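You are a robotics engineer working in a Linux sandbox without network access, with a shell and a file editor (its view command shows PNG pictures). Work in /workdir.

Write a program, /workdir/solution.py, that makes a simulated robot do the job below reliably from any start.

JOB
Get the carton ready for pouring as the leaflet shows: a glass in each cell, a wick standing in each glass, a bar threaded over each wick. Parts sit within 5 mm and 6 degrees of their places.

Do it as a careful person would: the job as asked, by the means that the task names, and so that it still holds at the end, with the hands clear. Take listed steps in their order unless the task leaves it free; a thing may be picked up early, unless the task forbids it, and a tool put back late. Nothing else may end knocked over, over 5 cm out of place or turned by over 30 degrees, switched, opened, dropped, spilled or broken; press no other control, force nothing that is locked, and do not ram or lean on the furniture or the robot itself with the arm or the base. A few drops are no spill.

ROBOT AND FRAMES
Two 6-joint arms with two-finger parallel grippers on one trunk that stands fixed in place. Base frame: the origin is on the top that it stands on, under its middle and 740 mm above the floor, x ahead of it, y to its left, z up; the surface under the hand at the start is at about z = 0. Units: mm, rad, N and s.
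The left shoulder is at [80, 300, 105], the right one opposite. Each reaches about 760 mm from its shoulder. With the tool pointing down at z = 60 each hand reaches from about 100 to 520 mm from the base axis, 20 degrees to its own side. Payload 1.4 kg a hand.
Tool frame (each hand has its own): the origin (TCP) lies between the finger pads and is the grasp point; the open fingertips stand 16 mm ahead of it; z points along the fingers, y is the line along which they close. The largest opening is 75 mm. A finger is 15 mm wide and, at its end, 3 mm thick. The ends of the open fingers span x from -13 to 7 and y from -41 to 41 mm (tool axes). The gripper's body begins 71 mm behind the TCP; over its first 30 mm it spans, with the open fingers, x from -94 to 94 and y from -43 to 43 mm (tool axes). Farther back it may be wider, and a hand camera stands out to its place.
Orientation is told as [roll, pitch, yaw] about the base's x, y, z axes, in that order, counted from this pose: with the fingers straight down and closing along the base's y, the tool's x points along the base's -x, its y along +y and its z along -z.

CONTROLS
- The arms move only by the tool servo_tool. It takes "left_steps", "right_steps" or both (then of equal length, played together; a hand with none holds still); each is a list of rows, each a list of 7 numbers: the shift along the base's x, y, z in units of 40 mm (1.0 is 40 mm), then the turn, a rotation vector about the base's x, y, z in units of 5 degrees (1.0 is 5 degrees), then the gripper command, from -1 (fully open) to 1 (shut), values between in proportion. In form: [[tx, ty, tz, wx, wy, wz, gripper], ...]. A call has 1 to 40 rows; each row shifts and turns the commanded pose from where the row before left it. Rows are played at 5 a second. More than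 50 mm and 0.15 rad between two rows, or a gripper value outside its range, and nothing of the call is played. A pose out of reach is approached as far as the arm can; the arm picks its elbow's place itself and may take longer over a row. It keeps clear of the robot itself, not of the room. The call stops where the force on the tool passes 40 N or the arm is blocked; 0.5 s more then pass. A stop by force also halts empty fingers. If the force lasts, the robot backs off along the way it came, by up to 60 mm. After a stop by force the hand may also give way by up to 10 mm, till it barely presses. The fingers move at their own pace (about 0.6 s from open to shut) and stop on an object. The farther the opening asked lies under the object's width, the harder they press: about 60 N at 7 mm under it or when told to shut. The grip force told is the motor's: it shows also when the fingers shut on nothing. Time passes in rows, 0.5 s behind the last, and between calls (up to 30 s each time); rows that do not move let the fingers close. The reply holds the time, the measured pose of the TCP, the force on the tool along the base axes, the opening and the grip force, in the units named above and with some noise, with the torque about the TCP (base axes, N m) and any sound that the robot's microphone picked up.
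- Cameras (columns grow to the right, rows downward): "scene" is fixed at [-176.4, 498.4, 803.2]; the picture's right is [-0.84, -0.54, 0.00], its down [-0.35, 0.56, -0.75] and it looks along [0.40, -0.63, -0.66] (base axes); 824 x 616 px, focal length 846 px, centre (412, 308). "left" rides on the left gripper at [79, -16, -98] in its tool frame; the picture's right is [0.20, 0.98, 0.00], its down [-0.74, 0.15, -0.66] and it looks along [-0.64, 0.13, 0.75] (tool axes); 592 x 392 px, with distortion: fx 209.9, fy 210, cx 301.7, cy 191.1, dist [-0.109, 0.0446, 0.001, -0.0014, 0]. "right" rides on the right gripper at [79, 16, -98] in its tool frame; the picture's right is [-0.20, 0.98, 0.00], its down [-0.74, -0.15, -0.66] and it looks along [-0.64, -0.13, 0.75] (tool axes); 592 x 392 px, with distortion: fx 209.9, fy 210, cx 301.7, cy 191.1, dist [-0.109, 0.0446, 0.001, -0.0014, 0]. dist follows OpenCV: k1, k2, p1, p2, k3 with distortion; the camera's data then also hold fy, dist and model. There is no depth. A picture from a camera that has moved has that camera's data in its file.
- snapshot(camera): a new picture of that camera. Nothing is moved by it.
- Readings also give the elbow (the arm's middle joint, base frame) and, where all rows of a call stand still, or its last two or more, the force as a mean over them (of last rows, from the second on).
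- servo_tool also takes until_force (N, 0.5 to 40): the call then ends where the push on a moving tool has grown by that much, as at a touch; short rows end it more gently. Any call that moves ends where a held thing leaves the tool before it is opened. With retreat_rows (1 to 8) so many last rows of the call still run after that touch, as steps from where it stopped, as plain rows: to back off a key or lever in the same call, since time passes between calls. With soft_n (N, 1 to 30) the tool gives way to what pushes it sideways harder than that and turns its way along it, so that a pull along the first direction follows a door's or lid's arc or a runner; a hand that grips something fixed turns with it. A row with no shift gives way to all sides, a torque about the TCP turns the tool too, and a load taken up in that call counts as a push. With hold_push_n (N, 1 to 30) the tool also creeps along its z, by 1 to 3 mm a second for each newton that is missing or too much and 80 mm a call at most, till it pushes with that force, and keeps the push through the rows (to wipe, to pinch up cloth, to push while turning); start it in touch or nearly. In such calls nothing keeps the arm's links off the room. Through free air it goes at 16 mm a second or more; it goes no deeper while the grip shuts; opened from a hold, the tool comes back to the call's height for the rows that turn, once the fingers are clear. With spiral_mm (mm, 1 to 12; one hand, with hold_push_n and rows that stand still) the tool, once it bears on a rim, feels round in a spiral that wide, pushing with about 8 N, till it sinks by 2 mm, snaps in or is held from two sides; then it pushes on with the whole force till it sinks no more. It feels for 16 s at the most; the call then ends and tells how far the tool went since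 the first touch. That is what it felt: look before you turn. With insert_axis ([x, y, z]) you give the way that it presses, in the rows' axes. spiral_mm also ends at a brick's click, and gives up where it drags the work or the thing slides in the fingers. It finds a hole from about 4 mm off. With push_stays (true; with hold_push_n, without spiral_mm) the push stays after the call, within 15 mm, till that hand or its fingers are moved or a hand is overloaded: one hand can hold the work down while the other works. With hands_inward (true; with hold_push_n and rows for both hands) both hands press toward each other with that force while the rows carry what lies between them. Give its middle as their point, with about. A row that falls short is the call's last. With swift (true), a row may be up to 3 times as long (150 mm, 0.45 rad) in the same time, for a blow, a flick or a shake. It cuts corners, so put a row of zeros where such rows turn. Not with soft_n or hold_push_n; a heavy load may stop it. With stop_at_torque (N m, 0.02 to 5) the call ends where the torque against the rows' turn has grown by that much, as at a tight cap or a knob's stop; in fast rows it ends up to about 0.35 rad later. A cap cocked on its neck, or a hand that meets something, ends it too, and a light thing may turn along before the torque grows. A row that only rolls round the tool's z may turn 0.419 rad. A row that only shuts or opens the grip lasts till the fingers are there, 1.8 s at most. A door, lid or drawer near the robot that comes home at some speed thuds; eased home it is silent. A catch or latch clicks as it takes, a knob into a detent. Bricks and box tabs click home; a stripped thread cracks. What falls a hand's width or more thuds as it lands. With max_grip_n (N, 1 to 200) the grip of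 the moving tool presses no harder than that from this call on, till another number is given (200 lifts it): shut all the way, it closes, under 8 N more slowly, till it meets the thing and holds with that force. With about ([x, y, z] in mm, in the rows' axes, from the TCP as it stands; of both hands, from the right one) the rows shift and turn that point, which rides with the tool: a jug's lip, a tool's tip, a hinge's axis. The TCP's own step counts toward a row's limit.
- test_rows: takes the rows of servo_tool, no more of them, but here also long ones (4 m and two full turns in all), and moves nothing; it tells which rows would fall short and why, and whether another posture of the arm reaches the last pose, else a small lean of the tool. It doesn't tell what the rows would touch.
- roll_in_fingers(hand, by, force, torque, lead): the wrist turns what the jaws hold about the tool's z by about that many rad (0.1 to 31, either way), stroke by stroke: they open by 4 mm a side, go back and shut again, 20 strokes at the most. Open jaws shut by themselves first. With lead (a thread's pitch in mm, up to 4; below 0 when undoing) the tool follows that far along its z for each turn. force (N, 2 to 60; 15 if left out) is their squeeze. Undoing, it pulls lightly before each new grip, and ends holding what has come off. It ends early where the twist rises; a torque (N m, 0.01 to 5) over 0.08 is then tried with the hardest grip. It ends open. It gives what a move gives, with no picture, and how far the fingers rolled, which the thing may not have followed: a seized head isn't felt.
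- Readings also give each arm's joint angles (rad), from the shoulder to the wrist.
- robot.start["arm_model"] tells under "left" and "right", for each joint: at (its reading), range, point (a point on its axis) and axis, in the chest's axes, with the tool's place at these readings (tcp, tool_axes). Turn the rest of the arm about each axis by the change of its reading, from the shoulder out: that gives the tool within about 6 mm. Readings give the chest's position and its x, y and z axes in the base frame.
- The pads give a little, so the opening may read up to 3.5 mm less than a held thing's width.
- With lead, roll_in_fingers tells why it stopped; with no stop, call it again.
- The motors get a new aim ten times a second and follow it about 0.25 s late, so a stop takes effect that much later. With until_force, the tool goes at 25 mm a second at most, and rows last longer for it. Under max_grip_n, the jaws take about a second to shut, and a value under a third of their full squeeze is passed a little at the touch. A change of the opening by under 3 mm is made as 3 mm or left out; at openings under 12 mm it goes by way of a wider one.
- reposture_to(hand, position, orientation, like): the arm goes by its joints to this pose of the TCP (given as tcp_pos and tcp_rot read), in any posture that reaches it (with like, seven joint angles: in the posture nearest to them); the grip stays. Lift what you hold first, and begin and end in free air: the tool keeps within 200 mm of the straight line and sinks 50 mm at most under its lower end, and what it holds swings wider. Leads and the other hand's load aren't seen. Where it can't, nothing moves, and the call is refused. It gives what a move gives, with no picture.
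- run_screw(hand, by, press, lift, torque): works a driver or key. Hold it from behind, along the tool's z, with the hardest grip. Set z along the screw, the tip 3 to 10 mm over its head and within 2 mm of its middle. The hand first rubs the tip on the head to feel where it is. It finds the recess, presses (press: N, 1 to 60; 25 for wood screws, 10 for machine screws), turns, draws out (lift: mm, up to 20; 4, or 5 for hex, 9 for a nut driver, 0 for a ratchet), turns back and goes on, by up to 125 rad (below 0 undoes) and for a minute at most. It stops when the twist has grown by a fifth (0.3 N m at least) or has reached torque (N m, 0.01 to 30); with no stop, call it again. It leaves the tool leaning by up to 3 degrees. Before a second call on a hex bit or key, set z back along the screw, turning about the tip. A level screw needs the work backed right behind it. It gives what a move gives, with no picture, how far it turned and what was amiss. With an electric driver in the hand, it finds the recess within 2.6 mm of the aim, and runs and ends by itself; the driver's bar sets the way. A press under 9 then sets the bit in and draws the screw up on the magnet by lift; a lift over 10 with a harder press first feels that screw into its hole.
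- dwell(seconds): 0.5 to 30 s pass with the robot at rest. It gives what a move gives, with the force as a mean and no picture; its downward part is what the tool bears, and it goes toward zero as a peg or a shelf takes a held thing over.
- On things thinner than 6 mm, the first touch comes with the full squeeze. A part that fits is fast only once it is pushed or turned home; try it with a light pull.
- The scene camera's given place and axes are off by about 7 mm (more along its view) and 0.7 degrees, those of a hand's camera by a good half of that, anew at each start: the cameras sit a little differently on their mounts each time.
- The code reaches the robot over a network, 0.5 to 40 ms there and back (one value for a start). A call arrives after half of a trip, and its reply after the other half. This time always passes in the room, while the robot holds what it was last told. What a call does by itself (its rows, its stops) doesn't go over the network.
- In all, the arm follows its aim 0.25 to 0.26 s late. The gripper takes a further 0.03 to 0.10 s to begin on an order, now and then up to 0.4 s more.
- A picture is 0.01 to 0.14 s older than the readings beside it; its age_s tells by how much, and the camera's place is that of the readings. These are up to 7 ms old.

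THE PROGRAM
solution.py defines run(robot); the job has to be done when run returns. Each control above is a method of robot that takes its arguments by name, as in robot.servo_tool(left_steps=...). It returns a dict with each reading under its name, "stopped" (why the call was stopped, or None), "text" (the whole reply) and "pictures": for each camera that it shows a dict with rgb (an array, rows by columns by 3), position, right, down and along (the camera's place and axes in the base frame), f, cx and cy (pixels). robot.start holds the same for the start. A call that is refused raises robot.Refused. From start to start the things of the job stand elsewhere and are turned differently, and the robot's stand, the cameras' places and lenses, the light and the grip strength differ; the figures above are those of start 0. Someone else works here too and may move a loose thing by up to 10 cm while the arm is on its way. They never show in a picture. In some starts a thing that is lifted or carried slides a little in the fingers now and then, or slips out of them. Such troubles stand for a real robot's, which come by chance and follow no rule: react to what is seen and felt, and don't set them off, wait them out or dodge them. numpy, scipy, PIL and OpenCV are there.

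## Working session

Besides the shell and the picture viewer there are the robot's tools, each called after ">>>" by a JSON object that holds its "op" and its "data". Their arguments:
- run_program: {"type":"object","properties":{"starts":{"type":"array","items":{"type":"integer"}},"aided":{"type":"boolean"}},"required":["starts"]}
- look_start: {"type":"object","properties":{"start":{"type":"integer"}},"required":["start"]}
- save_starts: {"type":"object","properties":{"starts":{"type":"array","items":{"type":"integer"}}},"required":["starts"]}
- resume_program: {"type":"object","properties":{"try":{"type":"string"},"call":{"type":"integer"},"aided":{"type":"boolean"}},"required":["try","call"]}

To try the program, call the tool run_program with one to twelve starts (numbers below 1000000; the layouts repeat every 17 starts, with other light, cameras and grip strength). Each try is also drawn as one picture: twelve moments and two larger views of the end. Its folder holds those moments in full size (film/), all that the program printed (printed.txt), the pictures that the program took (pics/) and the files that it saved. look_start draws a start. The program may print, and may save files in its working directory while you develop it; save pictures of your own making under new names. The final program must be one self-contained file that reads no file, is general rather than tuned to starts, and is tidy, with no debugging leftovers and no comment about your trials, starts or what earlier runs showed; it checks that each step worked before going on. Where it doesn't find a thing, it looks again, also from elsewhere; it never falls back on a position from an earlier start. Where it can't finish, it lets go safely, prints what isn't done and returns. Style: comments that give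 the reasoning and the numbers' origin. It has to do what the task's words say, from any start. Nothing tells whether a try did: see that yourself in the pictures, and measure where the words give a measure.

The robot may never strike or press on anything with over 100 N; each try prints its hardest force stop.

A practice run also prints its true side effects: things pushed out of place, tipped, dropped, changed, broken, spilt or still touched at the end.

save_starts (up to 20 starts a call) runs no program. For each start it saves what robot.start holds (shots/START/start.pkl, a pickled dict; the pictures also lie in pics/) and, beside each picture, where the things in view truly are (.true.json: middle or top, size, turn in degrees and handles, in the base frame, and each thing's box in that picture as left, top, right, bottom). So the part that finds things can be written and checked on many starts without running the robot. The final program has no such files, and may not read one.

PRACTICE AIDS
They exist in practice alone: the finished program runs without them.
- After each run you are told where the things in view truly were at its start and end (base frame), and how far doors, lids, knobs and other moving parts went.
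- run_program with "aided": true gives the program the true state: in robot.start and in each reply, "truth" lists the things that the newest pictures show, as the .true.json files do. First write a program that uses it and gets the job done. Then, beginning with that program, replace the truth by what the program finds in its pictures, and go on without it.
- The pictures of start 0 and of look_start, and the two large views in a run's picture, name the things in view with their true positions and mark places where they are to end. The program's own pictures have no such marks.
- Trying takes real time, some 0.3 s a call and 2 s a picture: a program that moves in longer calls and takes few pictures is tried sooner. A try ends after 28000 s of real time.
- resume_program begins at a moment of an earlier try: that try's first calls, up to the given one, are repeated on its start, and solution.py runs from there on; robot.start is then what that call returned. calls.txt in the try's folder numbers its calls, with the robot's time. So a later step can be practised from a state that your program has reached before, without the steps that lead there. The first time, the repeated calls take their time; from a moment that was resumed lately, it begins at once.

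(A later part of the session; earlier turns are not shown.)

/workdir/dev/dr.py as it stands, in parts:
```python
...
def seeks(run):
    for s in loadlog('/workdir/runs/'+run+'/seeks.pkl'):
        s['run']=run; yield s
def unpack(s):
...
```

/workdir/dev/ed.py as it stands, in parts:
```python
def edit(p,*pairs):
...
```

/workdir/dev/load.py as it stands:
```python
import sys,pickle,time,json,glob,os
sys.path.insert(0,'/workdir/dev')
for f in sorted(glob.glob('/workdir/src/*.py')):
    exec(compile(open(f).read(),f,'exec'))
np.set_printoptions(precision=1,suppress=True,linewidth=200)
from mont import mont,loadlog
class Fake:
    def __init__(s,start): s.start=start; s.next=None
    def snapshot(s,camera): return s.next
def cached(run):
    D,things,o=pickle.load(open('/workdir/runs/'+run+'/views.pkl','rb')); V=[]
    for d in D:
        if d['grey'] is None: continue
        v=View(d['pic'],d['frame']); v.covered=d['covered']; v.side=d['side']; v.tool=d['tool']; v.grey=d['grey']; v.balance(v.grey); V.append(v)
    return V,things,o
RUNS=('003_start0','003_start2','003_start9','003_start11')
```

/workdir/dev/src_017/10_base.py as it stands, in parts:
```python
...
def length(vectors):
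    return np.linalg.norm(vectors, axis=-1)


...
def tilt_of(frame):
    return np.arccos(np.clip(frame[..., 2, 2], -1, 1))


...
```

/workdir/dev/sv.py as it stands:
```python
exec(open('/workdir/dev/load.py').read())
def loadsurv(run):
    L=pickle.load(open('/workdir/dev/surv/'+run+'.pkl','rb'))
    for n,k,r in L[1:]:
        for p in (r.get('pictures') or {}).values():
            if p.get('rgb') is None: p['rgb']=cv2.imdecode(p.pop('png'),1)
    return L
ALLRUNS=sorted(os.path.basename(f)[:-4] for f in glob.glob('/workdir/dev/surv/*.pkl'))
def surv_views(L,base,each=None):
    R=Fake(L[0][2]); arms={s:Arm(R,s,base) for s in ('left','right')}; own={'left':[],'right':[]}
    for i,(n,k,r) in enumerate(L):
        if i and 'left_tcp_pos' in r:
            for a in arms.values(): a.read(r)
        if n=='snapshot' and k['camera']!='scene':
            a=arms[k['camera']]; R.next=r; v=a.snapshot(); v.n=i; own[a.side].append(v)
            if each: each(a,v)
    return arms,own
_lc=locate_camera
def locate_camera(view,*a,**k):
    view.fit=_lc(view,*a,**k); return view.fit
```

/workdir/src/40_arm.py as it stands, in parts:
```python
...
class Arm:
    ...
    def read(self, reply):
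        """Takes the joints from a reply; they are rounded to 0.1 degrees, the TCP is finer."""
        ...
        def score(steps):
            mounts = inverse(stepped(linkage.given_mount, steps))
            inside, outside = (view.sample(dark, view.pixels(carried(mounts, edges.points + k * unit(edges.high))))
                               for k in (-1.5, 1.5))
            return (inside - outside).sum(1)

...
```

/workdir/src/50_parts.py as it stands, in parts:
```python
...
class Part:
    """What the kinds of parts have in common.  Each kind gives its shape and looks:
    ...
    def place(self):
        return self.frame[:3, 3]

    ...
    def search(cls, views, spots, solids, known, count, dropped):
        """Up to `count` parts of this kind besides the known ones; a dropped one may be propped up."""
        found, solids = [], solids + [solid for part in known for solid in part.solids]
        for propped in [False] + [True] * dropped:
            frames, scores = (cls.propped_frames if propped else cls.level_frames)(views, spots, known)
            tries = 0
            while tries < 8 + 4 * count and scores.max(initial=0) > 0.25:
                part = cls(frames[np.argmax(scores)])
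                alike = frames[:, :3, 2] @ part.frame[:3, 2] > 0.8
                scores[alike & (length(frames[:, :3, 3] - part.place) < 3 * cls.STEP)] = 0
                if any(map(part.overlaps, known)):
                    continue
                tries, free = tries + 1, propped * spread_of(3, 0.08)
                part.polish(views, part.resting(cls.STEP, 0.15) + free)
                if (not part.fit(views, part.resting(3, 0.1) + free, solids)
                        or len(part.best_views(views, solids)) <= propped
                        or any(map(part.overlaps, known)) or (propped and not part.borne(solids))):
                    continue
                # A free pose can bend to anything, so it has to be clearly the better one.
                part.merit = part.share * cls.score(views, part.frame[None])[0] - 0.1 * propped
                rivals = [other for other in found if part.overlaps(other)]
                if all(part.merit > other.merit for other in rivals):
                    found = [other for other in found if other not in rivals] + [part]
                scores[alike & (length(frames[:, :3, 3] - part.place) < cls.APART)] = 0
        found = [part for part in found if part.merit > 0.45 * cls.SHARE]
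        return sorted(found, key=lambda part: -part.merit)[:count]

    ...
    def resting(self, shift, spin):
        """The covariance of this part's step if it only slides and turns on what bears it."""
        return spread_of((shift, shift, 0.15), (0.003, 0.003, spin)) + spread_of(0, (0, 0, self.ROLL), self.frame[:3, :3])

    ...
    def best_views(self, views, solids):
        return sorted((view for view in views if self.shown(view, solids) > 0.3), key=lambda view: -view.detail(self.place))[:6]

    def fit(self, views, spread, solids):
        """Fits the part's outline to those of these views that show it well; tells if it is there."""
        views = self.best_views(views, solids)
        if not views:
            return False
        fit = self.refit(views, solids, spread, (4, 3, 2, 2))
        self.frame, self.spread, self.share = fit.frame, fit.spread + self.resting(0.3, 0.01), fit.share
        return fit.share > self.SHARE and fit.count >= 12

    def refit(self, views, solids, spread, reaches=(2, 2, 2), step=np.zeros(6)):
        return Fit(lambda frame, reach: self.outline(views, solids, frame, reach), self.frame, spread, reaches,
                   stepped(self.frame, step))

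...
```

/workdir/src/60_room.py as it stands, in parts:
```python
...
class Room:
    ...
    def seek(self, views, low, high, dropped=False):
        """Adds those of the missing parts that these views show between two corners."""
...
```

```bash
cd /workdir; cat src/70_job.py
```

```text
# ------------------------------------------------------------------------------------------------
# The job
# ------------------------------------------------------------------------------------------------

# Angles (degrees) between the fingers and the axis of a part that lies on its side.  Beyond the
# righting ones the hand would meet the board, either in taking the part or in standing it up.
RIGHTING_SLANTS = [-50, -42, -35, 40, 50, 60]
EASY_SLANTS = [-42, 50]
ALL_SLANTS = [sign * slant for sign in (-1, 1) for slant in range(60, 131, 10)]

# Shares of the tolerance.  A resting part is measured to about 1 mm, a fifth of it, so one beyond
# PASSABLE may be out of place.  One beyond GOOD is set right too, while nothing lies on it.
GOOD, PASSABLE = 0.55, 0.8


class Job(Room):
    def __init__(self, robot):
        super().__init__(robot)
        self.busy = None        # the arm at work and its part, till that is seen where it was put
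        self.lost_at = np.zeros(3)

    # Planning

    def rate(self, arm, tools, lifts, pivots, gap, solids):
        """The cost of working at each of these tool frames: infinite if the arm cannot, or not safely."""
        costs = np.full(len(tools), np.inf)
        low, room = arm.linkage.solve(tools)
        able = np.flatnonzero(room > REACH_MARGIN)
        if len(able):
            high, room_above = arm.linkage.solve(arm.raised(tools, lifts, pivots)[able], low[able])
            room = np.minimum(room[able], room_above)
            ground_room = self.clearance(arm, low[able], gap, solids[:2])
            clear = np.min([self.clearance(arm, joints, gap, solids[2:])
                            for joints in (low[able], (low[able] + high) / 2, high)], 0)
            costs[able] = np.where((room > REACH_MARGIN) & (clear > 1.5) & (ground_room > 0.3),
                                   4 * np.exp(-room / 0.12) + 12 * np.exp(-clear / 4) + np.abs(low[able, 4] - np.pi / 2), np.inf)
        return costs

    @staticmethod
    def hover_height(part, tools):
        """How far above these frames the fingertips are 15 mm clear of the part's top."""
        return part.top + 15 + FINGER_Z[-1] - tools[..., 2, 3]

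    def in_the_way(self, arm, part, in_cell, alone=False):
        """The obstacles at work on a part.  Under a bar the fingertips dip into the glass, with 5 mm to spare."""
        spared = [other for other in self.parts if in_cell and isinstance(part, Bar) and isinstance(other, Glass)]
        return self.obstacles(arm, [part] + [other for other in spared if other.cell is not None], alone)

    def cell_goals(self, part, cell):
        """The frames for a part in a cell: amid the cell's middle and what is already there."""
        below = [other for other in self.parts if other.cell == cell and KINDS.index(type(other)) < KINDS.index(type(part))]
        place = np.mean([part.home(cell)] + [other.place for other in below], 0)
        for wick in (other for other in below if isinstance(other, Wick)):
            # A bar's hole clears the wick by 2.8 mm; half of that is kept.
            aside = (place - wick.place) * [1, 1, 0]
            place = wick.place + unit(aside) * min(length(aside), 1.4)
        return frame_of(part.TWINS, [*place[:2], part.home(cell)[2]])

    def spare_goals(self, part, pose, height):
        """Frames on free spots of the board, with this rotation but any heading, and their prices.

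        Those are cheapest from which the arm that is nearest the carton works well.
        """
        shoulder = min((arm.shoulder for arm in self.arms), key=length)
        spots = grid(np.arange(-105, 106, 35), np.arange(-330, 331, 30), [BOARD_TOP + height])
        free = np.min([solid.distance(spots) for solid in self.blinds(part) + RAILS + [self.leaflet]], 0)
        prices = 6 * np.exp(-free / 30) + np.abs(length(spots - shoulder) - 330) / 60 + length(spots - part.place) / 100
        prices[free < 20 + length(part.HULL @ pose[:2].T).max()] = np.inf
        best, turns = np.argsort(prices)[:30], headings(24) @ pose
        return frame_of(turns, spots[best, None]).reshape(-1, 4, 4), np.repeat(prices[best], len(turns))

    def destinations(self, part):
        """Where the part may go, best first: frames, their prices, and the lift to come down from."""
        if part.fault < 2.5 and part.corrections and not self.unwanted(part) and not part.makeshift:
            goals = self.cell_goals(part, part.cell)
            yield goals[[np.argmin(length(step_between(part.frame, goals)[:, 3:]))]], np.zeros(1), 0
        below = KINDS[:KINDS.index(type(part))]
        free = [cell for cell in CELLS
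                if [type(other) for other in self.stack(cell) if other is not part] == list(below)]
        if free and self.next_kind(part) is type(part) and part.upright and not part.makeshift:
            goals = np.concatenate([self.cell_goals(part, cell) for cell in free])
            yield goals, np.zeros(len(goals)), part.LIFT
        yield *self.spare_goals(part, np.eye(3), -part.FOOT[2]), 25
        if not part.upright and len(part.RESTS) > 1:
            # No grip that stands it up can be had here, so it is laid, same side up, where one can.
            (pose, *_), height = part.RESTS[1]
            goals, prices = self.spare_goals(part, pose @ turn((np.pi - part.spins()[0]) * Z), height)
            grips, costs = part.usual_grips(EASY_SLANTS)
            tools = (goals[:, None] @ grips[costs < 4]).reshape(-1, 4, 4)
            costs = [self.rate(arm, tools, 45, tools[:, :3, 3], part.OPENING, self.obstacles(arm, [part], True))
                     for arm in self.arms]
            yield goals, prices + np.min(costs, 0).reshape(len(goals), -1).min(1), 25
        # The last resort is to set it down as it hangs, or just over the board, and see how it settles.
        for drop in (0, 8):
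            yield *self.spare_goals(part, part.frame[:3, :3], drop - (part.HULL @ part.frame[2, :3]).min()), 25

    def plan(self, part, goals, prices, lift):
        """The cheapest way to bring the part to one of the goals: cost, arm and grip."""
        goals, prices, best = goals[np.isfinite(prices)], prices[np.isfinite(prices)], (np.inf, None, None)
        if not len(goals):
            return best
        placed = type(part)(goals[0])
        grips, grip_costs = part.grips(RIGHTING_SLANTS if placed.upright else ALL_SLANTS)
        tools = part.frame @ grips
        for arm in self.arms:
            solids = self.in_the_way(arm, part, part.cell is not None, alone=True)
            solids += part.solids * part.makeshift
            costs = grip_costs + self.rate(arm, tools, self.hover_height(part, tools), tools[:, :3, 3], part.opening, solids)
            order = np.argsort(costs)[:min(np.isfinite(costs).sum(), 120)]
            solids = self.in_the_way(arm, part, placed.cell is not None, alone=True)
            # Some thousand pairs of grip and goal are rated at a time, till the rest cannot do better.
            for some in np.array_split(order, len(order) * len(goals) // 3000 + 1):
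                if len(some) and costs[some[0]] + prices.min() + 2 < best[0]:
                    ends = (goals[:, None] @ grips[some]).reshape(-1, 4, 4)
                    pivots = np.repeat(carried(goals, part.FOOT[None])[:, 0], len(some), 0)
                    totals = (self.rate(arm, ends, lift, pivots, part.RELEASE, solids).reshape(len(goals), -1)
                              + costs[some] + prices[:, None]).min(0)
                    best = min(best, (totals.min(), arm, grips[some[np.argmin(totals)]]), key=lambda plan: plan[0])
        return best

    # Handling

    def see_held(self, arm):
        """Looks, and measures the held part in the fingers.

        The views are all alike, so each is weighed against the same earlier knowledge: how the
        part lay when it was gripped, or when it was last seen to have slid.
        """
        # The hand's camera looks along the plane in which things slide, so alone it cannot tell how far.
        views, part = [self.look(arm), self.overview(arm)], arm.held
        tool, blinds = views[0].tool, self.blinds(part)
        if not arm.holds(part):
            raise Trouble(f"the {part} has left the fingers")
        both = np.kron(np.eye(2), tool[:3, :3])
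        part.frame, part.spread = tool @ arm.anchor[0], both @ arm.anchor[1] @ both.T
        slide = spread_of((4, 0.7, 4), part.SWING, tool[:3, :3], part.place - tool[:3, 3])
        seen = part.track(views, slide, blinds, 0.15) or part.track(views, 5 * slide, blinds, 0.15)
        arm.hold = inverse(tool) @ part.frame
        if seen and part.moved:
            arm.anchor = arm.hold, both.T @ part.spread @ both
        part.spread = spread_of(0.6, 0.01) + part.spread
        if not seen and not part.makeshift:
            part.makeshift = True
            raise Trouble(f"the {part} is not seen in the fingers")

    def see_resting(self, arm, part, slack, under=()):
        """Looks, and measures a part that stands free, and those under it."""
        views = [self.look(arm)]
        for each in (part, *under):
            if not each.track(views, slack, self.blinds(each)):
                raise Trouble(f"the {each} is not where it should be")

    def approach(self, arm, part, tool, limits, point=np.zeros(3)):
        """Settles the tool on a frame that the last look has changed, unless the hand would meet something there."""
        joints = np.array([arm.joints, arm.linkage.solve(tool, arm.joints)[0]])
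        here, there = self.clearance(arm, joints, arm.gap, self.in_the_way(arm, part, True))
        # The arm's balls are padded, and the fingertips land about 1 mm off in any case.
        if there < min(here, 0) - 1.5:
            raise Trouble(f"there is no room for the hand at the {part}")
        arm.settle(tool, limits, point)

    def pick(self, arm, part, grip, lift):
        self.busy, planned = (arm, part), part.frame
        self.make_room_for(arm)
        arm.open_to(part.opening)
        tool = planned @ grip
        hover = self.hover_height(part, tool)
        self.travel(arm, arm.linkage.solve(arm.raised(tool, hover, tool[:3, 3]))[0])
        # The fingertips stop 4 mm over the part till they are true, and then go down beside it.
        for above, limits in ((hover - 11, (1.5, 2.5, 0.05)), (0, (1.5, 1, 0.04))):
            self.see_resting(arm, part, part.resting(3, 0.1))
            tool = part.twin_near(planned) @ grip
            self.approach(arm, part, arm.raised(tool, above, tool[:3, 3]), limits)
        self.see_resting(arm, part, part.resting(3, 0.1))
        # Closing, the fingers bring the part to their middle.
        hold = inverse(arm.tool) @ part.frame
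        hold[1, 3] = 0
        arm.open_to(0, max_grip_n=part.FORCE)
        if not arm.holds(part):
            raise Trouble(f"the fingers missed the {part}")
        arm.held, arm.hold, arm.anchor = part, hold, (hold, spread_of((0.6, 0.8, 0.5), (0.03, 0.015, 0.04)))
        # With the slanted grip on a lying part, the carton would hide it from the hand's camera.
        part.makeshift |= not part.upright
        if part.cell is None:
            arm.glide(arm.raised(arm.tool, 25, carried(arm.tool @ hold, part.FOOT[None])[0]))
        elif lift:
            self.lift_out(arm)
        self.see_held(arm)

    def lift_out(self, arm):
        """Lifts the held part straight out of its cell, or off its wick, in short watched steps."""
        part = arm.held
        start, foot = part.frame, carried(part.frame, part.FOOT[None])[0]
        rest = part.SEAT + part.LIFT - foot[2]
        for height in np.linspace(0, rest, max(int(rest / 15) + 2, 0))[1:]:
            self.steer(arm, arm.raised(start, height, foot), (1.5, 3, 0.05), 1)

    def steer(self, arm, target, limits, tries=3):
        """Brings the held part to a frame, till a picture shows its foot within the limits; tells if one did."""
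        for attempt in range(tries + 1):
            self.see_held(arm)
            tool, foot = target @ inverse(arm.hold), carried(arm.hold, arm.held.FOOT[None])[0]
            close = arm.miss(tool, limits, foot)[1] < 1.3
            if close or attempt == tries:
                return close
            self.approach(arm, arm.held, tool, limits, foot)

    def put(self, arm):
        part = arm.held
        for goals, prices, lift in self.destinations(part):
            tools, feet = goals @ inverse(arm.hold), carried(goals, part.FOOT[None])[:, 0]
            in_cell = type(part)(goals[0]).cell is not None
            costs = self.rate(arm, tools, lift, feet, part.RELEASE, self.in_the_way(arm, part, in_cell)) + prices
            if np.isfinite(costs.min()):
                break
        else:
            raise Trouble(f"the {part} cannot be put down as it is held")
        best = np.argmin(costs)
        goal, foot = goals[best], feet[best]
        print(part, "to", goal[:3, 3].round(1), "cost", costs[best].round(1))
        if lift:
            if length(part.place[:2] - np.clip(part.place[:2], -CARTON.size[:2], CARTON.size[:2])) == 0:
                self.lift_out(arm)
            self.travel(arm, arm.linkage.solve(arm.raised(tools[best], lift, foot))[0])
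            self.see_held(arm)
            tool = (goal @ inverse(arm.hold))[None]
            if part.moved and np.isinf(self.rate(arm, tool, lift, foot[None], part.RELEASE, self.in_the_way(arm, part, in_cell))):
                raise Trouble(f"the {part} has slid too far to go there")
            if in_cell and isinstance(part, Bar):
                self.thread(arm, goal, foot)
            else:
                self.steer(arm, arm.raised(goal, lift - 8, foot), (2, 3, 0.05), 2)
        self.land(arm, goal, foot)
        arm.open_to(part.RELEASE)
        arm.held = None
        part.frame = stepped(goal, step_between(goal, part.frame) * [1, 1, 0, 0, 0, 1])
        part.spread, part.makeshift = part.resting(1, 0.03), False
        if tilt_of(goal) > 0.001:
            # It may roll or topple now, so it is sought afresh.
            return self.recover()
        self.withdraw(arm)
        # A bar is threaded if its wick still stands, and so sticks out of the hole.
        under = self.stack(part.cell)[1:2] if in_cell and isinstance(part, Bar) else []
        self.see_resting(arm, part, part.resting(2, 0.1) + spread_of(1, 0.05), under)
        self.busy = None

    def thread(self, arm, goal, foot):
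        """Sets the hole of the held bar 5 mm over the wick's tip, and lowers it till the tip is through."""
        wick = self.stack(Bar(goal).cell)[1]
        tip = carried(wick.frame, -wick.FOOT[None])[0]
        over = shifted(arm.raised(goal, tip[2] + 5 - foot[2], foot), (tip - foot) * [1, 1, 0])
        if not self.steer(arm, over, (0.5, 2, 0.04), 6) and not self.steer(arm, over, (1, 2.5, 0.06), 3):
            raise Trouble("the bar's hole does not come to rest over the wick")
        arm.lower(tip[2] - 10, carried(arm.hold, Bar.FOOT[None])[0])
        self.steer(arm, arm.raised(goal, tip[2] - 10 - foot[2], foot), (1.5, 4, 0.06), 1)
        arm.lower(foot[2] + 12, carried(arm.hold, Bar.FOOT[None])[0])

    def land(self, arm, goal, foot):
        """Sets the held part true 2.5 mm over its goal, where nothing drags on it, and then down."""
        part = arm.held
        # Going down, the shoulder's arc draws the foot in a little.
        way = foot - arm.shoulder
        over = shifted(arm.raised(goal, 2.5, foot), -2.5 * way[2] * way * [1, 1, 0] / (way[:2] @ way[:2]))
        for _ in range(3):
            self.steer(arm, over, (0.8, 1.2, 0.025))
            arm.lower(foot[2] - 0.3, carried(arm.hold, part.FOOT[None])[0])
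            if self.steer(arm, goal, (1.2, 1.2, 0.035), 0):
                return

    def withdraw(self, arm, least=0):
        """Lifts the fingers 15 mm clear of whatever is between or beside them, and of the given height."""
        tool = arm.tool
        tops = [part.top for part in self.parts if length((part.place - tool[:3, 3])[:2]) < 45]
        height = max([least] + tops) + 15 + FINGER_Z[-1] - tool[2, 3]
        if height > 3:
            arm.glide(arm.raised(tool, height, tool[:3, 3]))

    # The order of work

    def stack(self, cell):
        """The parts in a cell, from the bottom up."""
        return sorted((part for part in self.parts if part.cell == cell), key=lambda part: (KINDS.index(type(part)), part.place[2]))

    def unwanted(self, part):
        """Whether a part in a cell has to come out: it is not the next in its stack, or lies on one that must."""
        stack = self.stack(part.cell)
        below = stack[:stack.index(part)]
        return ([type(other) for other in below] != list(KINDS[:KINDS.index(type(part))])
                or any(other.fault > PASSABLE for other in below))

    def settled(self, kind, cell, but=None):
        """Whether a part of this kind is well placed in the cell."""
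        return any(isinstance(part, kind) and part is not but and part.fault < PASSABLE and not self.unwanted(part)
                   for part in self.stack(cell))

    def next_kind(self, held=None):
        """The first kind that is not yet in every cell."""
        return next((kind for kind in KINDS if not all(self.settled(kind, cell, held) for cell in CELLS)), None)

    def next_parts(self):
        """The parts of which one is to be moved next, nearest first."""
        for cell in CELLS:
            for part in self.stack(cell)[-1:]:
                if self.unwanted(part) or part.fault > (GOOD if part.corrections < 2 else PASSABLE):
                    part.corrections += 1
                    return [part]
        shoulder = min((arm.shoulder for arm in self.arms), key=length)
        loose = [part for part in self.parts if type(part) is self.next_kind() and part.cell is None]
        return sorted(loose, key=lambda part: length(part.place - shoulder))

    def take_next(self, parts):
        for makeshift, part in itertools.product((False, True), parts):
            part.makeshift = makeshift
            for goals, prices, lift in self.destinations(part):
                cost, arm, grip = self.plan(part, goals, prices, lift)
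                if np.isfinite(cost):
                    print(part, part.place.round(1), arm.side, round(cost, 1), "fault", round(part.fault, 2), "makeshift" * makeshift)
                    return self.pick(arm, part, grip, lift and part.LIFT)
        # It may have been measured wrongly, so it is sought afresh.
        self.busy = self.arms[0], parts[0]
        raise Trouble(f"no arm can take the {parts[0]}")

    def recover(self):
        """Finds out how things stand after a step has failed."""
        arm, part = self.busy
        if arm.held:
            arm.play_rows([arm.joints + arm.lead.mean(0)] * 3)
            if arm.holds(part):
                return self.see_held(arm)
            arm.held = None
            part.frame = arm.tool @ arm.hold
        self.busy = None
        self.parts.remove(part)
        self.lost_at = part.place
        # Till the part is found again, it may stand anywhere near.
        self.unseen = [Solid(frame_of(place=part.place * [1, 1, 0]), (110, 130, 130), True)]
        arm.open_to(max(part.RELEASE, arm.gap))
        self.withdraw(arm, 115)
        self.take_stock(part.place, (90, 90))

    def work(self):
        """Takes one step after the other till the job is done, or till too many have failed."""
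        self.explore()
        checked, troubles, shaken = Glass, 0, False
        # Without a hitch it takes 27 steps.
        for _ in range(120):
            try:
                if shaken and self.busy:
                    self.recover()
                elif self.busy:
                    self.put(self.busy[0])
                elif self.next_kind() is not checked:
                    # One kind is seen to be right in every cell before the next is begun.
                    self.take_stock(np.zeros(3), (15, 93))
                    print("Stock:", [(str(p), p.place.round(1).tolist(), round(float(np.degrees(p.askew)), 1)) for p in self.parts if p.cell is not None])
                    checked = self.next_kind()
                elif parts := self.next_parts():
                    self.take_next(parts)
                elif checked is None:
                    return
                else:
                    troubles += 4
                    self.take_stock(self.lost_at + self.chance.uniform(-60, 60, 3), (90, 90))
                shaken = False
            except Trouble as trouble:
                print("Trouble:", trouble)
                troubles, shaken = troubles + (1 if self.busy else 4), True
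            if troubles > 30:
                raise Trouble("too many steps have failed")

    def finish(self):
        """Lets go of what is still held, takes the hands away, and tells what is left undone."""
        for arm in self.arms:
            if arm.held:
                with contextlib.suppress(Trouble):
                    self.put(arm)
            if arm.held:
                # It is lowered till it touches something, so that it does not fall.
                height = carried(arm.tool @ arm.hold, arm.held.HULL)[:, 2].min()
                with contextlib.suppress(Trouble):
                    arm.send([[0, 0, -max(height, 0) / 40 / 30, 0, 0, 0, arm.grip]] * 30, until_force=8)
                with contextlib.suppress(Trouble):
                    arm.held = None
                    arm.open_to(arm.gap + 14)
        for arm in self.arms:
            with contextlib.suppress(Trouble):
                self.withdraw(arm)
                self.park(arm)
        for number, cell in enumerate(CELLS, 1):
            lacking = [kind.__name__.lower() for kind in KINDS if not self.settled(kind, cell)]
            if lacking:
                print(f"Not done: cell {number} from the rack has no well placed {', '.join(lacking)}.")


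def run(robot):
    job = None
    try:
        job = Job(robot)
        job.work()
    except Trouble as trouble:
        print("Giving up:", trouble)
    if job:
        job.finish()
    else:
        print("Not done: nothing has been moved.")
```

```bash
cd /workdir; cat dev/dr.py dev/sv2.py dev/ed.py dev/mont.py; ls runs | tail -30; df -h /workdir | tail -1; free -g
```

```text
exec(open('/workdir/dev/load.py').read())
NAMES = {'Glass': 'petal glass', 'Wick': 'long wick', 'Bar': 'centring bar'}
def seeks(run):
    for s in loadlog('/workdir/runs/'+run+'/seeks.pkl'):
        s['run']=run; yield s
def unpack(s):
    V=[]
    for d in s['views']:
        v=View(dict(rgb=cv2.imdecode(d['png'],1),f=d['focal'][0],fy=d['focal'][1],cx=d['centre'][0],cy=d['centre'][1],dist=d['distortion']),d['frame']); v.covered=cv2.imdecode(d['covered'],0); v.balance(d['grey']); V.append(v)
    room=Job.__new__(Job); room.parts=[globals()[k](f) for k,f in s['parts']]; room.leaflet=Solid(*s['leaflet']); room.unseen=[]
    missing={}
    for t in s['truth']:
        for k,nm in NAMES.items():
            if t['name']==nm:
                p=np.array(t['centre'])-s['origin']
                if min([length(q.place-p) for q in room.parts if type(q).__name__==k]+[99])>8: missing[k]=(p,t['tilt'],t['yaw'])
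    return V,room,missing
if __name__=='__main__':
    for run in sys.argv[1:]:
        for s in seeks(run):
            V,room,missing=unpack(s); print('==',run,s['n'],len(V),'views',s['dropped'],missing); t=time.time()
            room.seek(V,s['low'],s['high'],s['dropped']); print('   %.0f s'%(time.time()-t))
def show(V,parts,out='pics/a.png',S=150,solids=[]):
    IM=[]
    for p in parts:
        vs=sorted([v for v in V if v.shows(v.project(p.place))],key=lambda v:-v.detail(p.place))[:5]
        for v in vs:
            size=int(np.clip(S*v.detail(p.place),60,330)); sc=300/size; px=np.round(v.project(p.place))
            im=cv2.resize(cv2.getRectSubPix(v.rgb[...,::-1].copy(),(size+1,size+1),tuple(map(float,px))),None,fx=sc,fy=sc,interpolation=cv2.INTER_CUBIC)[:300,:300].copy()
            for e in p.edges(carried(inverse(p.frame),v.eye[None])[0]):
                pts,sl,found,w,soft=v.measure(e.placed(p.frame),2,solids)
                for q,f,k in zip(v.project(pts),found,w):
                    q=(q-px+size/2+.5)*sc-.5; cv2.circle(im,(int(round(q[0])),int(round(q[1]))),1,(0,255,0) if abs(f)<1 and k>.2 else (0,0,255),-1)
            IM.append(im)
        IM+=[np.zeros((300,300,3),np.uint8)]*(5-len(vs))
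    mont(IM,out,5)
exec(open('/workdir/dev/sv.py').read())
_p=print
for run in sys.argv[1:] or ALLRUNS:
    L=loadsurv(run); job=Room(Fake(L[0][2]))
    arms,own=surv_views(L,job.arms[0].linkage.given_base,lambda a,v:a.locate(v,[]))
    views=[]
    for s,a in arms.items(): assert a.calibrate(own[s],[CARTON]); views+=[v for v in own[s] if v.located]
    job.leaflet=find_leaflet(views); print=lambda *a:None; t=time.process_time(); job.seek(views,*WORK_AREA); print=_p
    T={}
    for n,k,r in L:
        for t_ in r.get('truth') or []: T[(t_['name'],tuple(t_['centre']))]=t_
    o=[np.array(c)*[1,1,0] for (n,c) in T if n=='pouring carton'][0]
    out=[]
    for p in job.parts:
        c=[t_ for (n,_),t_ in T.items() if str(p) in n.split()]; e=[length(np.array(x['centre'])-o-p.place) for x in c]; i=np.argmin(e)
        bad=e[i]>1.5 or abs(np.degrees(tilt_of(p.frame))-c[i]['tilt'])>8
        if bad or (isinstance(p,Glass) and p.merit<0.4): out.append('%s%s err %.1f tilt %d/%d m %.2f'%('!!'*int(e[i]>4),p,e[i],np.degrees(tilt_of(p.frame)),c[i]['tilt'],p.merit))
    print(run,len(job.parts),out,'%.0fs'%(time.process_time()-t),flush=True)
def edit(p,*pairs):
    s=open(p).read()
    for a,b in pairs:
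        if isinstance(a,tuple):
            i=s.index(a[0]); j=s.index(a[1],i) if a[1] else len(s); s=s[:i]+b+s[j:]
        else:
            assert s.count(a)==1,(p,a,s.count(a)); s=s.replace(a,b)
    open(p,'w').write(s)
import sys,cv2,numpy as np
def mont(files,out,cols=3,scale=1.0,rot=False):
    ims=[]
    for f in files:
        im=cv2.imread(f) if isinstance(f,str) else f.copy()
        if rot: im=im[::-1,::-1].copy()
        if scale!=1: im=cv2.resize(im,None,fx=scale,fy=scale,interpolation=cv2.INTER_CUBIC if scale>1 else cv2.INTER_AREA)
        if isinstance(f,str): cv2.putText(im,f.split('/')[-1][:-4],(4,14),0,0.5,(0,255,255),1)
        ims.append(im)
    h=max(i.shape[0] for i in ims); w=max(i.shape[1] for i in ims)
    rows=(len(ims)+cols-1)//cols
    M=np.zeros((rows*h,cols*w,3),np.uint8)
    for k,i in enumerate(ims): M[k//cols*h:k//cols*h+i.shape[0],k%cols*w:k%cols*w+i.shape[1]]=i
    cv2.imwrite(out,M)
def loadlog(path):
    import pickle
    f=open(path,'rb'); L=[]
    while True:
        try: x=pickle.load(f)
        except (EOFError,pickle.UnpicklingError): return L
        L+=x if isinstance(x,list) else [x]
if __name__=='__main__':
    mont(sys.argv[4:],sys.argv[1],int(sys.argv[2]),float(sys.argv[3]))
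015_start0
016_start20
016_start28
016_start31
016_start33
016_start35
016_start42
017_start38
017_start44
017_start45
017_start47
017_start50
017_start52
018_start51
018_start53
018_start56
018_start57
018_start58
018_start60
019_start61
019_start63
019_start66
019_start68
019_start69
019_start70
020_start63
020_start68
020_start69
020_start70
020_start73
/dev/vda        252G   15G   67G  18% /
               total        used        free      shared  buff/cache   available
Mem:               3           0           2           0           1           3
Swap:              0           0           0
```

```bash
cd /workdir; export OMP_NUM_THREADS=1; cat dev/load.py; cat > dev/dr2.py <<'E'
exec(open('/workdir/dev/dr.py').read().split("if __name__")[0])
_f=Part.fit; CAND=[]
def fit(self,views,spread,solids):
    vs=self.best_views(views,solids)
    if not vs: return False
    f=self.refit(vs,solids,spread,(4,3,2,2)); ok=_f(self,views,spread,solids)
    if ok: CAND.append((self,f.merit,self.score(views,self.frame[None])[0],len(vs)))
    return ok
Part.fit=fit
_p=print
for run in sys.argv[1:]:
    for s in seeks(run):
        V,room,missing=unpack(s); CAND.clear(); n=len(room.parts)
        print=lambda *a:None; room.seek(V,s['low'],s['high'],s['dropped']); print=_p
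        _p('==',run,s['n'],len(V),{k:(v[0].round().tolist(),round(v[1]),round(v[2])) for k,v in missing.items()})
        seen=[]
        for p,m,sc,nv in sorted(CAND,key=lambda c:-c[0].merit):
            if p.merit==0: continue
            k=type(p).__name__; key=(k,tuple((p.place/6).round()),tuple((p.frame[:3,2]*3).round()))
            if key in seen: continue
            seen.append(key)
            e=length(missing[k][0]-p.place) if k in missing else -1
            _p('   %s %s err %.0f tilt %.0f share %.2f fit %.2f score %.2f merit %.2f nv %d %s'%(k,p.place.round(),e,np.degrees(tilt_of(p.frame)),p.share,m,sc,p.merit,nv,'*'*(p in room.parts)),flush=True)
E
(python3 dev/dr2.py 020_start68 020_start69 019_start63 019_start66 > /tmp/a.txt 2>&1 &) ; python3 dev/dr2.py 020_start70 020_start73 019_start68 019_start69 > /tmp/b.txt 2>&1; sleep 20; grep -c . /tmp/a.txt /tmp/b.txt; grep -A6 "'Wick'" /tmp/a.txt /tmp/b.txt -h | grep -v "Glass \[\|Bar \[" | head -120
```

```text
import sys,pickle,time,json,glob,os
sys.path.insert(0,'/workdir/dev')
for f in sorted(glob.glob('/workdir/src/*.py')):
    exec(compile(open(f).read(),f,'exec'))
np.set_printoptions(precision=1,suppress=True,linewidth=200)
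from mont import mont,loadlog
class Fake:
    def __init__(s,start): s.start=start; s.next=None
    def snapshot(s,camera): return s.next
def cached(run):
    D,things,o=pickle.load(open('/workdir/runs/'+run+'/views.pkl','rb')); V=[]
    for d in D:
        if d['grey'] is None: continue
        v=View(d['pic'],d['frame']); v.covered=d['covered']; v.side=d['side']; v.tool=d['tool']; v.grey=d['grey']; v.balance(v.grey); V.append(v)
    return V,things,o
RUNS=('003_start0','003_start2','003_start9','003_start11')
/tmp/a.txt:61
/tmp/b.txt:39
== 020_start68 560 5 {'Wick': ([0.0, 31.0, 69.0], 0, -45), 'Bar': ([1.0, 31.0, 79.0], 0, 0)}
== 020_start68 596 22 {'Wick': ([0.0, 31.0, 69.0], 0, -45)}
== 020_start68 605 5 {'Wick': ([0.0, 31.0, 69.0], 0, -45)}
== 020_start68 640 22 {'Wick': ([0.0, 31.0, 69.0], 0, -45)}
== 020_start68 712 5 {'Wick': ([0.0, 31.0, 69.0], 0, -45)}
   Wick [ -3. -91. 103.] err 127 tilt 111 share 0.97 fit 0.48 score 0.65 merit 0.53 nv 2 *
   Wick [-23. -71. 111.] err 112 tilt 59 share 0.89 fit 0.58 score 0.56 merit 0.40 nv 2 
   Wick [-16. -78. 114.] err 119 tilt 50 share 0.74 fit 0.53 score 0.65 merit 0.38 nv 2 
   Wick [ -1. -92. 108.] err 130 tilt 116 share 0.73 fit 0.41 score 0.61 merit 0.35 nv 2 
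   Wick [-1. 31. 69.] err 1 tilt 0 share 0.85 fit 0.74 score 0.37 merit 0.32 nv 5 
   Wick [-14. -82.  71.] err 114 tilt 123 share 0.71 fit 0.30 score 0.54 merit 0.28 nv 3 
== 020_start68 726 5 {'Wick': ([0.0, 31.0, 69.0], 0, -45)}
   Wick [-1. 31. 69.] err 1 tilt 0 share 0.93 fit 0.88 score 0.48 merit 0.44 nv 2 *
   Wick [ 151. -256.   19.] err 328 tilt 95 share 1.00 fit 0.63 score 0.32 merit 0.32 nv 1 
   Wick [-1. 31. 82.] err 13 tilt 1 share 0.76 fit 0.68 score 0.50 merit 0.28 nv 3 
   Wick [ 150. -257.   19.] err 329 tilt 95 share 0.89 fit 0.83 score 0.30 merit 0.27 nv 1 
   Wick [ 150. -241.   19.] err 314 tilt 96 share 0.89 fit 0.66 score 0.28 merit 0.25 nv 1 
   Wick [ 165. -256.    6.] err 337 tilt 95 share 0.80 fit 0.48 score 0.29 merit 0.23 nv 2 
--
== 020_start69 354 5 {'Wick': ([-3.0, -187.0, 18.0], 95, 135)}
   Wick [  -3. -186.   19.] err 2 tilt 95 share 1.00 fit 0.65 score 0.65 merit 0.65 nv 5 *
   Wick [  -3. -186.   19.] err 2 tilt 96 share 1.00 fit 0.67 score 0.70 merit 0.60 nv 5 
   Wick [  -6. -192.   19.] err 6 tilt 96 share 0.89 fit 0.51 score 0.63 merit 0.56 nv 5 
   Wick [  -0. -180.   19.] err 8 tilt 96 share 0.93 fit 0.58 score 0.59 merit 0.55 nv 5 
   Wick [ -11. -202.   18.] err 16 tilt 96 share 0.80 fit 0.43 score 0.60 merit 0.48 nv 5 
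   Wick [   2. -176.   19.] err 12 tilt 95 share 0.85 fit 0.50 score 0.51 merit 0.43 nv 5 
--
== 020_start69 408 5 {'Wick': ([-72.0, -179.0, 18.0], 95, 13)}
   Wick [ -72. -178.   19.] err 1 tilt 96 share 1.00 fit 0.63 score 0.69 merit 0.69 nv 5 *
   Wick [ -74. -190.   19.] err 11 tilt 95 share 0.78 fit 0.44 score 0.61 merit 0.48 nv 5 
   Wick [ -74. -187.   19.] err 8 tilt 95 share 0.83 fit 0.45 score 0.65 merit 0.44 nv 5 
   Wick [ -75. -200.   18.] err 21 tilt 95 share 0.67 fit 0.35 score 0.54 merit 0.36 nv 5 
   Wick [ -75. -196.   18.] err 17 tilt 95 share 0.72 fit 0.41 score 0.58 merit 0.32 nv 5 
== 020_start69 673 5 {'Bar': ([-91.0, -295.0, 28.0], 0, -90)}
--
== 019_start63 262 5 {'Wick': ([-26.0, -120.0, 56.0], 34, -72)}
   Wick [ -27. -121.   56.] err 1 tilt 34 share 0.96 fit 0.69 score 0.66 merit 0.53 nv 5 *
   Wick [ -22. -119.   64.] err 9 tilt 146 share 0.95 fit 0.57 score 0.65 merit 0.52 nv 5 
   Wick [ -25. -120.   58.] err 2 tilt 146 share 0.90 fit 0.54 score 0.64 merit 0.48 nv 5 
   Wick [ -29. -122.   53.] err 5 tilt 148 share 0.84 fit 0.47 score 0.60 merit 0.41 nv 5 
   Wick [ -16. -116.   74.] err 21 tilt 147 share 0.84 fit 0.52 score 0.54 merit 0.35 nv 5 
   Wick [ -19. -117.   69.] err 15 tilt 33 share 0.75 fit 0.43 score 0.56 merit 0.32 nv 5 
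--
== 019_start63 298 22 {'Wick': ([-26.0, -120.0, 56.0], 34, -72)}
--
== 020_start70 328 5 {'Wick': ([14.0, -190.0, 18.0], 95, 42)}
   Wick [  14. -189.   19.] err 1 tilt 95 share 1.00 fit 0.66 score 0.64 merit 0.64 nv 5 *
   Wick [  19. -202.   19.] err 13 tilt 95 share 0.82 fit 0.50 score 0.58 merit 0.48 nv 5 
   Wick [  10. -180.   19.] err 11 tilt 95 share 0.85 fit 0.47 score 0.49 merit 0.41 nv 5 
   Wick [  22. -209.   19.] err 21 tilt 96 share 0.75 fit 0.43 score 0.51 merit 0.39 nv 5 
   Wick [  19. -203.   19.] err 14 tilt 95 share 0.64 fit 0.35 score 0.46 merit 0.29 nv 5 
   Wick [ -80. -294.   33.] err 141 tilt 103 share 0.64 fit 0.43 score 0.53 merit 0.24 nv 4 
--
== 020_start73 391 5 {'Wick': ([151.0, -6.0, 33.0], 77, -74)}
   Wick [139.  -9.  31.] err 12 tilt 103 share 0.73 fit 0.47 score 0.58 merit 0.32 nv 5 *
== 020_start73 482 5 {'Wick': ([89.0, -107.0, 18.0], 95, 163)}
   Wick [  89. -107.   19.] err 1 tilt 96 share 0.93 fit 0.64 score 0.72 merit 0.67 nv 5 *
   Wick [  87. -115.   19.] err 8 tilt 95 share 0.89 fit 0.44 score 0.66 merit 0.59 nv 5 
   Wick [  91. -100.   19.] err 7 tilt 96 share 0.83 fit 0.49 score 0.65 merit 0.54 nv 5 
   Wick [ 93. -93.  19.] err 14 tilt 95 share 0.76 fit 0.44 score 0.61 merit 0.46 nv 5 
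   Wick [  85. -121.   19.] err 14 tilt 95 share 0.78 fit 0.36 score 0.57 merit 0.45 nv 5 
   Wick [ 95. -87.  19.] err 21 tilt 95 share 0.66 fit 0.38 score 0.55 merit 0.37 nv 5 
--
== 019_start69 291 5 {'Wick': ([66.0, -44.0, 22.0], 100, -71)}
   Wick [ 66. -44.  23.] err 1 tilt 101 share 1.00 fit 0.66 score 0.59 merit 0.49 nv 4 *
   Wick [ 71. -37.  22.] err 9 tilt 100 share 0.81 fit 0.52 score 0.57 merit 0.36 nv 4 
   Wick [ 66. -46.  19.] err 4 tilt 96 share 0.69 fit 0.48 score 0.46 merit 0.32 nv 4 
   Wick [ 74. -32.  21.] err 14 tilt 102 share 0.76 fit 0.46 score 0.54 merit 0.32 nv 4 
   Wick [ 74. -33.  19.] err 14 tilt 96 share 0.64 fit 0.39 score 0.47 merit 0.30 nv 4 
   Wick [ 79. -26.  19.] err 23 tilt 96 share 0.62 fit 0.35 score 0.44 merit 0.27 nv 4 
--
== 019_start69 327 22 {'Wick': ([66.0, -44.0, 22.0], 100, -71)}
   Wick [ 71. -39.  19.] err 8 tilt 96 share 0.64 fit 0.43 score 0.42 merit 0.27 nv 6 
```

```bash
cd /workdir; cat /tmp/a.txt /tmp/b.txt | grep -v "   Wick" | grep -B1 "Glass \[\|Bar \[" | grep -v "^--" | head -70
```

```text
== 020_start68 64 5 {'Glass': ([3.0, 34.0, 46.0], 0, 44)}
   Glass [ 3. 34. 46.] err 0 tilt 0 share 0.91 fit 0.68 score 0.57 merit 0.52 nv 5 *
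== 020_start68 521 5 {'Bar': ([85.0, -183.0, 16.0], 0, -64)}
   Bar [  85. -183.   16.] err 0 tilt 0 share 0.82 fit 0.77 score 0.88 merit 0.72 nv 5 *
== 020_start68 560 5 {'Wick': ([0.0, 31.0, 69.0], 0, -45), 'Bar': ([1.0, 31.0, 79.0], 0, 0)}
   Bar [ 0. 31. 79.] err 1 tilt 0 share 0.80 fit 0.70 score 0.88 merit 0.70 nv 5 *
== 020_start69 63 5 {'Glass': ([-91.0, -119.0, 34.0], 84, -59)}
   Glass [ -91. -118.   35.] err 1 tilt 84 share 0.92 fit 0.54 score 0.81 merit 0.74 nv 5 *
   Glass [ -91. -118.   34.] err 1 tilt 85 share 0.49 fit 0.39 score 0.72 merit 0.36 nv 5 
   Glass [ -91. -118.   34.] err 1 tilt 87 share 0.44 fit 0.37 score 0.67 merit 0.29 nv 5 
   Glass [-103. -117.   51.] err 21 tilt 156 share 0.49 fit 0.51 score 0.57 merit 0.18 nv 5 
== 020_start69 673 5 {'Bar': ([-91.0, -295.0, 28.0], 0, -90)}
   Bar [ -91. -295.   28.] err 0 tilt 0 share 0.79 fit 0.72 score 0.96 merit 0.75 nv 5 *
== 020_start69 840 5 {'Bar': ([82.0, 95.0, 16.0], 0, -55)}
   Bar [82. 95. 16.] err 0 tilt 0 share 0.82 fit 0.75 score 0.47 merit 0.38 nv 4 *
== 020_start70 520 5 {'Bar': ([-86.0, -237.0, 24.0], 10, -74)}
   Bar [ -85. -238.   23.] err 1 tilt 10 share 0.86 fit 0.78 score 0.93 merit 0.70 nv 5 *
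   Bar [ -28. -307.   16.] err 91 tilt 0 share 0.86 fit 0.86 score 0.46 merit 0.39 nv 1 
== 020_start73 118 5 {'Glass': ([-109.0, 123.0, 43.0], 0, -46)}
   Glass [-109.  123.   43.] err 0 tilt 0 share 0.88 fit 0.70 score 0.88 merit 0.77 nv 5 *
== 020_start73 597 5 {'Bar': ([-18.0, -170.0, 16.0], 0, -37)}
   Bar [ -18. -170.   16.] err 0 tilt 0 share 0.88 fit 0.81 score 0.95 merit 0.83 nv 5 *
== 019_start68 110 5 {'Glass': ([-96.0, 6.0, 34.0], 84, -89)}
   Glass [-95.   6.  35.] err 1 tilt 84 share 0.77 fit 0.56 score 0.68 merit 0.53 nv 5 *
== 019_start68 492 5 {'Bar': ([-59.0, -259.0, 28.0], 15, -86)}
   Bar [ -59. -260.   27.] err 1 tilt 15 share 0.84 fit 0.73 score 0.85 merit 0.62 nv 5 *
== 019_start69 101 5 {'Glass': ([109.0, 5.0, 43.0], 0, -76)}
   Glass [109.   5.  43.] err 0 tilt 0 share 0.75 fit 0.65 score 0.82 merit 0.61 nv 4 *
```

```bash
cd /workdir; export OMP_NUM_THREADS=1; rm -rf dev/src_020; cp -r src dev/src_020; cat dev/sv.py; python3 - <<'E'
exec(open('dev/ed.py').read())
edit('src/50_parts.py',
 ("                part.merit = part.share * cls.score(views, part.frame[None])[0] - 0.1 * propped\n",
  "                part.merit = part.merit * cls.score(views, part.frame[None])[0] - 0.1 * propped\n"),
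 ("part.merit > 0.45 * cls.SHARE","part.merit > 0.35 * cls.SHARE"),
 ("        self.frame, self.spread, self.share = fit.frame, fit.spread + self.resting(0.3, 0.01), fit.share\n",
  "        self.frame, self.spread, self.merit = fit.frame, fit.spread + self.resting(0.3, 0.01), fit.merit\n"))
E
sed -i 's/        if bad or (isinstance(p,Glass) and p.merit<0.4): out/        if bad or p.merit<0.35*p.SHARE*1.6: out/' dev/sv2.py
sed -i "s/    print(run,len(job.parts),out,/    print(run,len(job.parts),[round(float(min(p.merit for p in job.parts if type(p) is k)),2) for k in KINDS],out,/" dev/sv2.py; ls dev/surv | wc -l; ls dev/surv
```

```text
exec(open('/workdir/dev/load.py').read())
def loadsurv(run):
    L=pickle.load(open('/workdir/dev/surv/'+run+'.pkl','rb'))
    for n,k,r in L[1:]:
        for p in (r.get('pictures') or {}).values():
            if p.get('rgb') is None: p['rgb']=cv2.imdecode(p.pop('png'),1)
    return L
ALLRUNS=sorted(os.path.basename(f)[:-4] for f in glob.glob('/workdir/dev/surv/*.pkl'))
def surv_views(L,base,each=None):
    R=Fake(L[0][2]); arms={s:Arm(R,s,base) for s in ('left','right')}; own={'left':[],'right':[]}
    for i,(n,k,r) in enumerate(L):
        if i and 'left_tcp_pos' in r:
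            for a in arms.values(): a.read(r)
        if n=='snapshot' and k['camera']!='scene':
            a=arms[k['camera']]; R.next=r; v=a.snapshot(); v.n=i; own[a.side].append(v)
            if each: each(a,v)
    return arms,own
_lc=locate_camera
def locate_camera(view,*a,**k):
    view.fit=_lc(view,*a,**k); return view.fit
27
006_start0.pkl
006_start1.pkl
006_start3.pkl
006_start4.pkl
006_start5.pkl
006_start6.pkl
012_start2.pkl
012_start7.pkl
012_start8.pkl
012_start9.pkl
013_start10.pkl
013_start11.pkl
013_start16.pkl
013_start5.pkl
013_start9.pkl
014_start11.pkl
014_start12.pkl
014_start13.pkl
014_start14.pkl
014_start16.pkl
014_start3.pkl
016_start20.pkl
016_start28.pkl
016_start31.pkl
016_start33.pkl
016_start35.pkl
016_start42.pkl
```

```bash
cd /workdir; export OMP_NUM_THREADS=1; R=$(ls dev/surv | sed 's/.pkl//'); A=$(echo "$R" | awk 'NR%2==0'); B=$(echo "$R" | awk 'NR%2==1'); (python3 dev/sv2.py $A > /tmp/a.txt 2>&1 &) ; timeout 570 python3 dev/sv2.py $B > /tmp/b.txt 2>&1; cat /tmp/a.txt /tmp/b.txt
```

```text
006_start1 12 [0.3, 0.34, 0.59] ['wick err 0.3 tilt 0/0 m 0.34'] 9s
006_start4 12 [0.32, 0.45, 0.59] [] 10s
006_start6 12 [0.32, 0.47, 0.57] [] 10s
012_start7 12 [0.5, 0.55, 0.61] [] 10s
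012_start9 12 [0.49, 0.4, 0.58] [] 11s
013_start11 12 [0.3, 0.56, 0.58] [] 13s
013_start5 12 [0.38, 0.46, 0.58] [] 10s
014_start11 12 [0.29, 0.56, 0.61] ['glass err 1.7 tilt 83/84 m 0.29'] 11s
014_start13 12 [0.33, 0.47, 0.56] ['glass err 1.8 tilt 83/83 m 0.47'] 12s
014_start16 12 [0.34, 0.49, 0.59] ['glass err 1.6 tilt 83/84 m 0.40'] 12s
016_start20 12 [0.35, 0.38, 0.55] [] 11s
016_start31 12 [0.36, 0.52, 0.62] ['glass err 1.5 tilt 83/84 m 0.36'] 11s
016_start35 12 [0.33, 0.4, 0.63] [] 11s
006_start0 12 [0.34, 0.47, 0.6] [] 10s
006_start3 12 [0.3, 0.53, 0.58] [] 10s
006_start5 12 [0.39, 0.48, 0.6] [] 10s
012_start2 12 [0.4, 0.52, 0.59] [] 10s
012_start8 12 [0.46, 0.48, 0.6] [] 11s
013_start10 12 [0.27, 0.53, 0.6] [] 9s
013_start16 12 [0.33, 0.54, 0.57] ['glass err 1.8 tilt 84/84 m 0.33'] 11s
013_start9 12 [0.5, 0.41, 0.58] [] 10s
014_start12 12 [0.41, 0.38, 0.58] [] 10s
014_start14 12 [0.39, 0.51, 0.63] ['glass err 1.5 tilt 83/84 m 0.39'] 13s
014_start3 12 [0.3, 0.54, 0.57] [] 9s
016_start28 12 [0.24, 0.32, 0.54] ['glass err 2.0 tilt 83/84 m 0.25', 'wick err 0.4 tilt 0/0 m 0.32'] 8s
016_start33 12 [0.34, 0.44, 0.57] ['glass err 1.9 tilt 83/84 m 0.35'] 10s
016_start42 12 [0.38, 0.41, 0.56] [] 9s
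```

```bash
cd /workdir; awk 'length>120 {print FILENAME":"FNR": "length}' src/*.py; python3 -m pyflakes --version; python3 -m flake8 --version; python3 -m pylint --version; cat dev/rp.py; cat runs/020_start63/printed.txt | tail -5
```

```text
src/20_view.py:188: 128
src/40_arm.py:33: 124
src/40_arm.py:385: 121
src/50_parts.py:246: 122
src/50_parts.py:258: 128
src/50_parts.py:284: 129
src/50_parts.py:405: 121
src/50_parts.py:429: 123
src/50_parts.py:455: 128
src/60_room.py:127: 125
src/60_room.py:131: 123
src/60_room.py:161: 122
src/60_room.py:225: 160
src/70_job.py:36: 129
src/70_job.py:51: 124
src/70_job.py:108: 125
src/70_job.py:227: 130
src/70_job.py:282: 132
src/70_job.py:317: 134
src/70_job.py:355: 154
# replay(run,N): replays with the run's own code up to call N; gives G, job
import sys,pickle,os,glob,cv2,numpy as np
sys.path.insert(0,'/workdir/dev'); from mont import mont,loadlog
class End(BaseException): pass
def replay(run,N,hook=None,L=None):
    d='/workdir/runs/'+run
    G={'__name__':'sol'}; exec(compile(open(d+'/solution.py').read(),'sol','exec'),G)
    L=L or loadlog(d+'/log.pkl')
    class Replay:
        class Refused(Exception): pass
        def __init__(s): s.start=L[0][2]; s.i=0
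        def __getattr__(s,name):
            def call(**k):
                s.i+=1
                if s.i>N: raise End
                n,kk,r=L[s.i]; assert n==name,(s.i,n,name)
                if r.get('pictures'): r=dict(r,pictures={c:dict(p,rgb=cv2.imdecode(p['png'],1)) for c,p in r['pictures'].items()})
                return r
            return call
    R=Replay(); J=[]; oi=G['Job'].__init__
    def init(self,robot): J.append(self); oi(self,robot)
    G['Job'].__init__=init; G['_print']=lambda *a,**k:None
    if hook: hook(G,R,J)
    try: G['run'](R)
    except End: pass
    return G,J[0],L
  !! call 606 stopped: stopped in row 7 (right hand): the held thing left the tool; the commanded pose is now the measured one
Trouble: the right arm stopped in row 7 (right hand): the held thing left the tool; the commanded pose is now the measured one
!! call 646 dropping bar [  1. -33. 103.]
Trouble: injected drop
The wick at [  0. -32.  69.] is gone.
python3.13: No module named pyflakes
python3.13: No module named flake8
python3.13: No module named pylint
```

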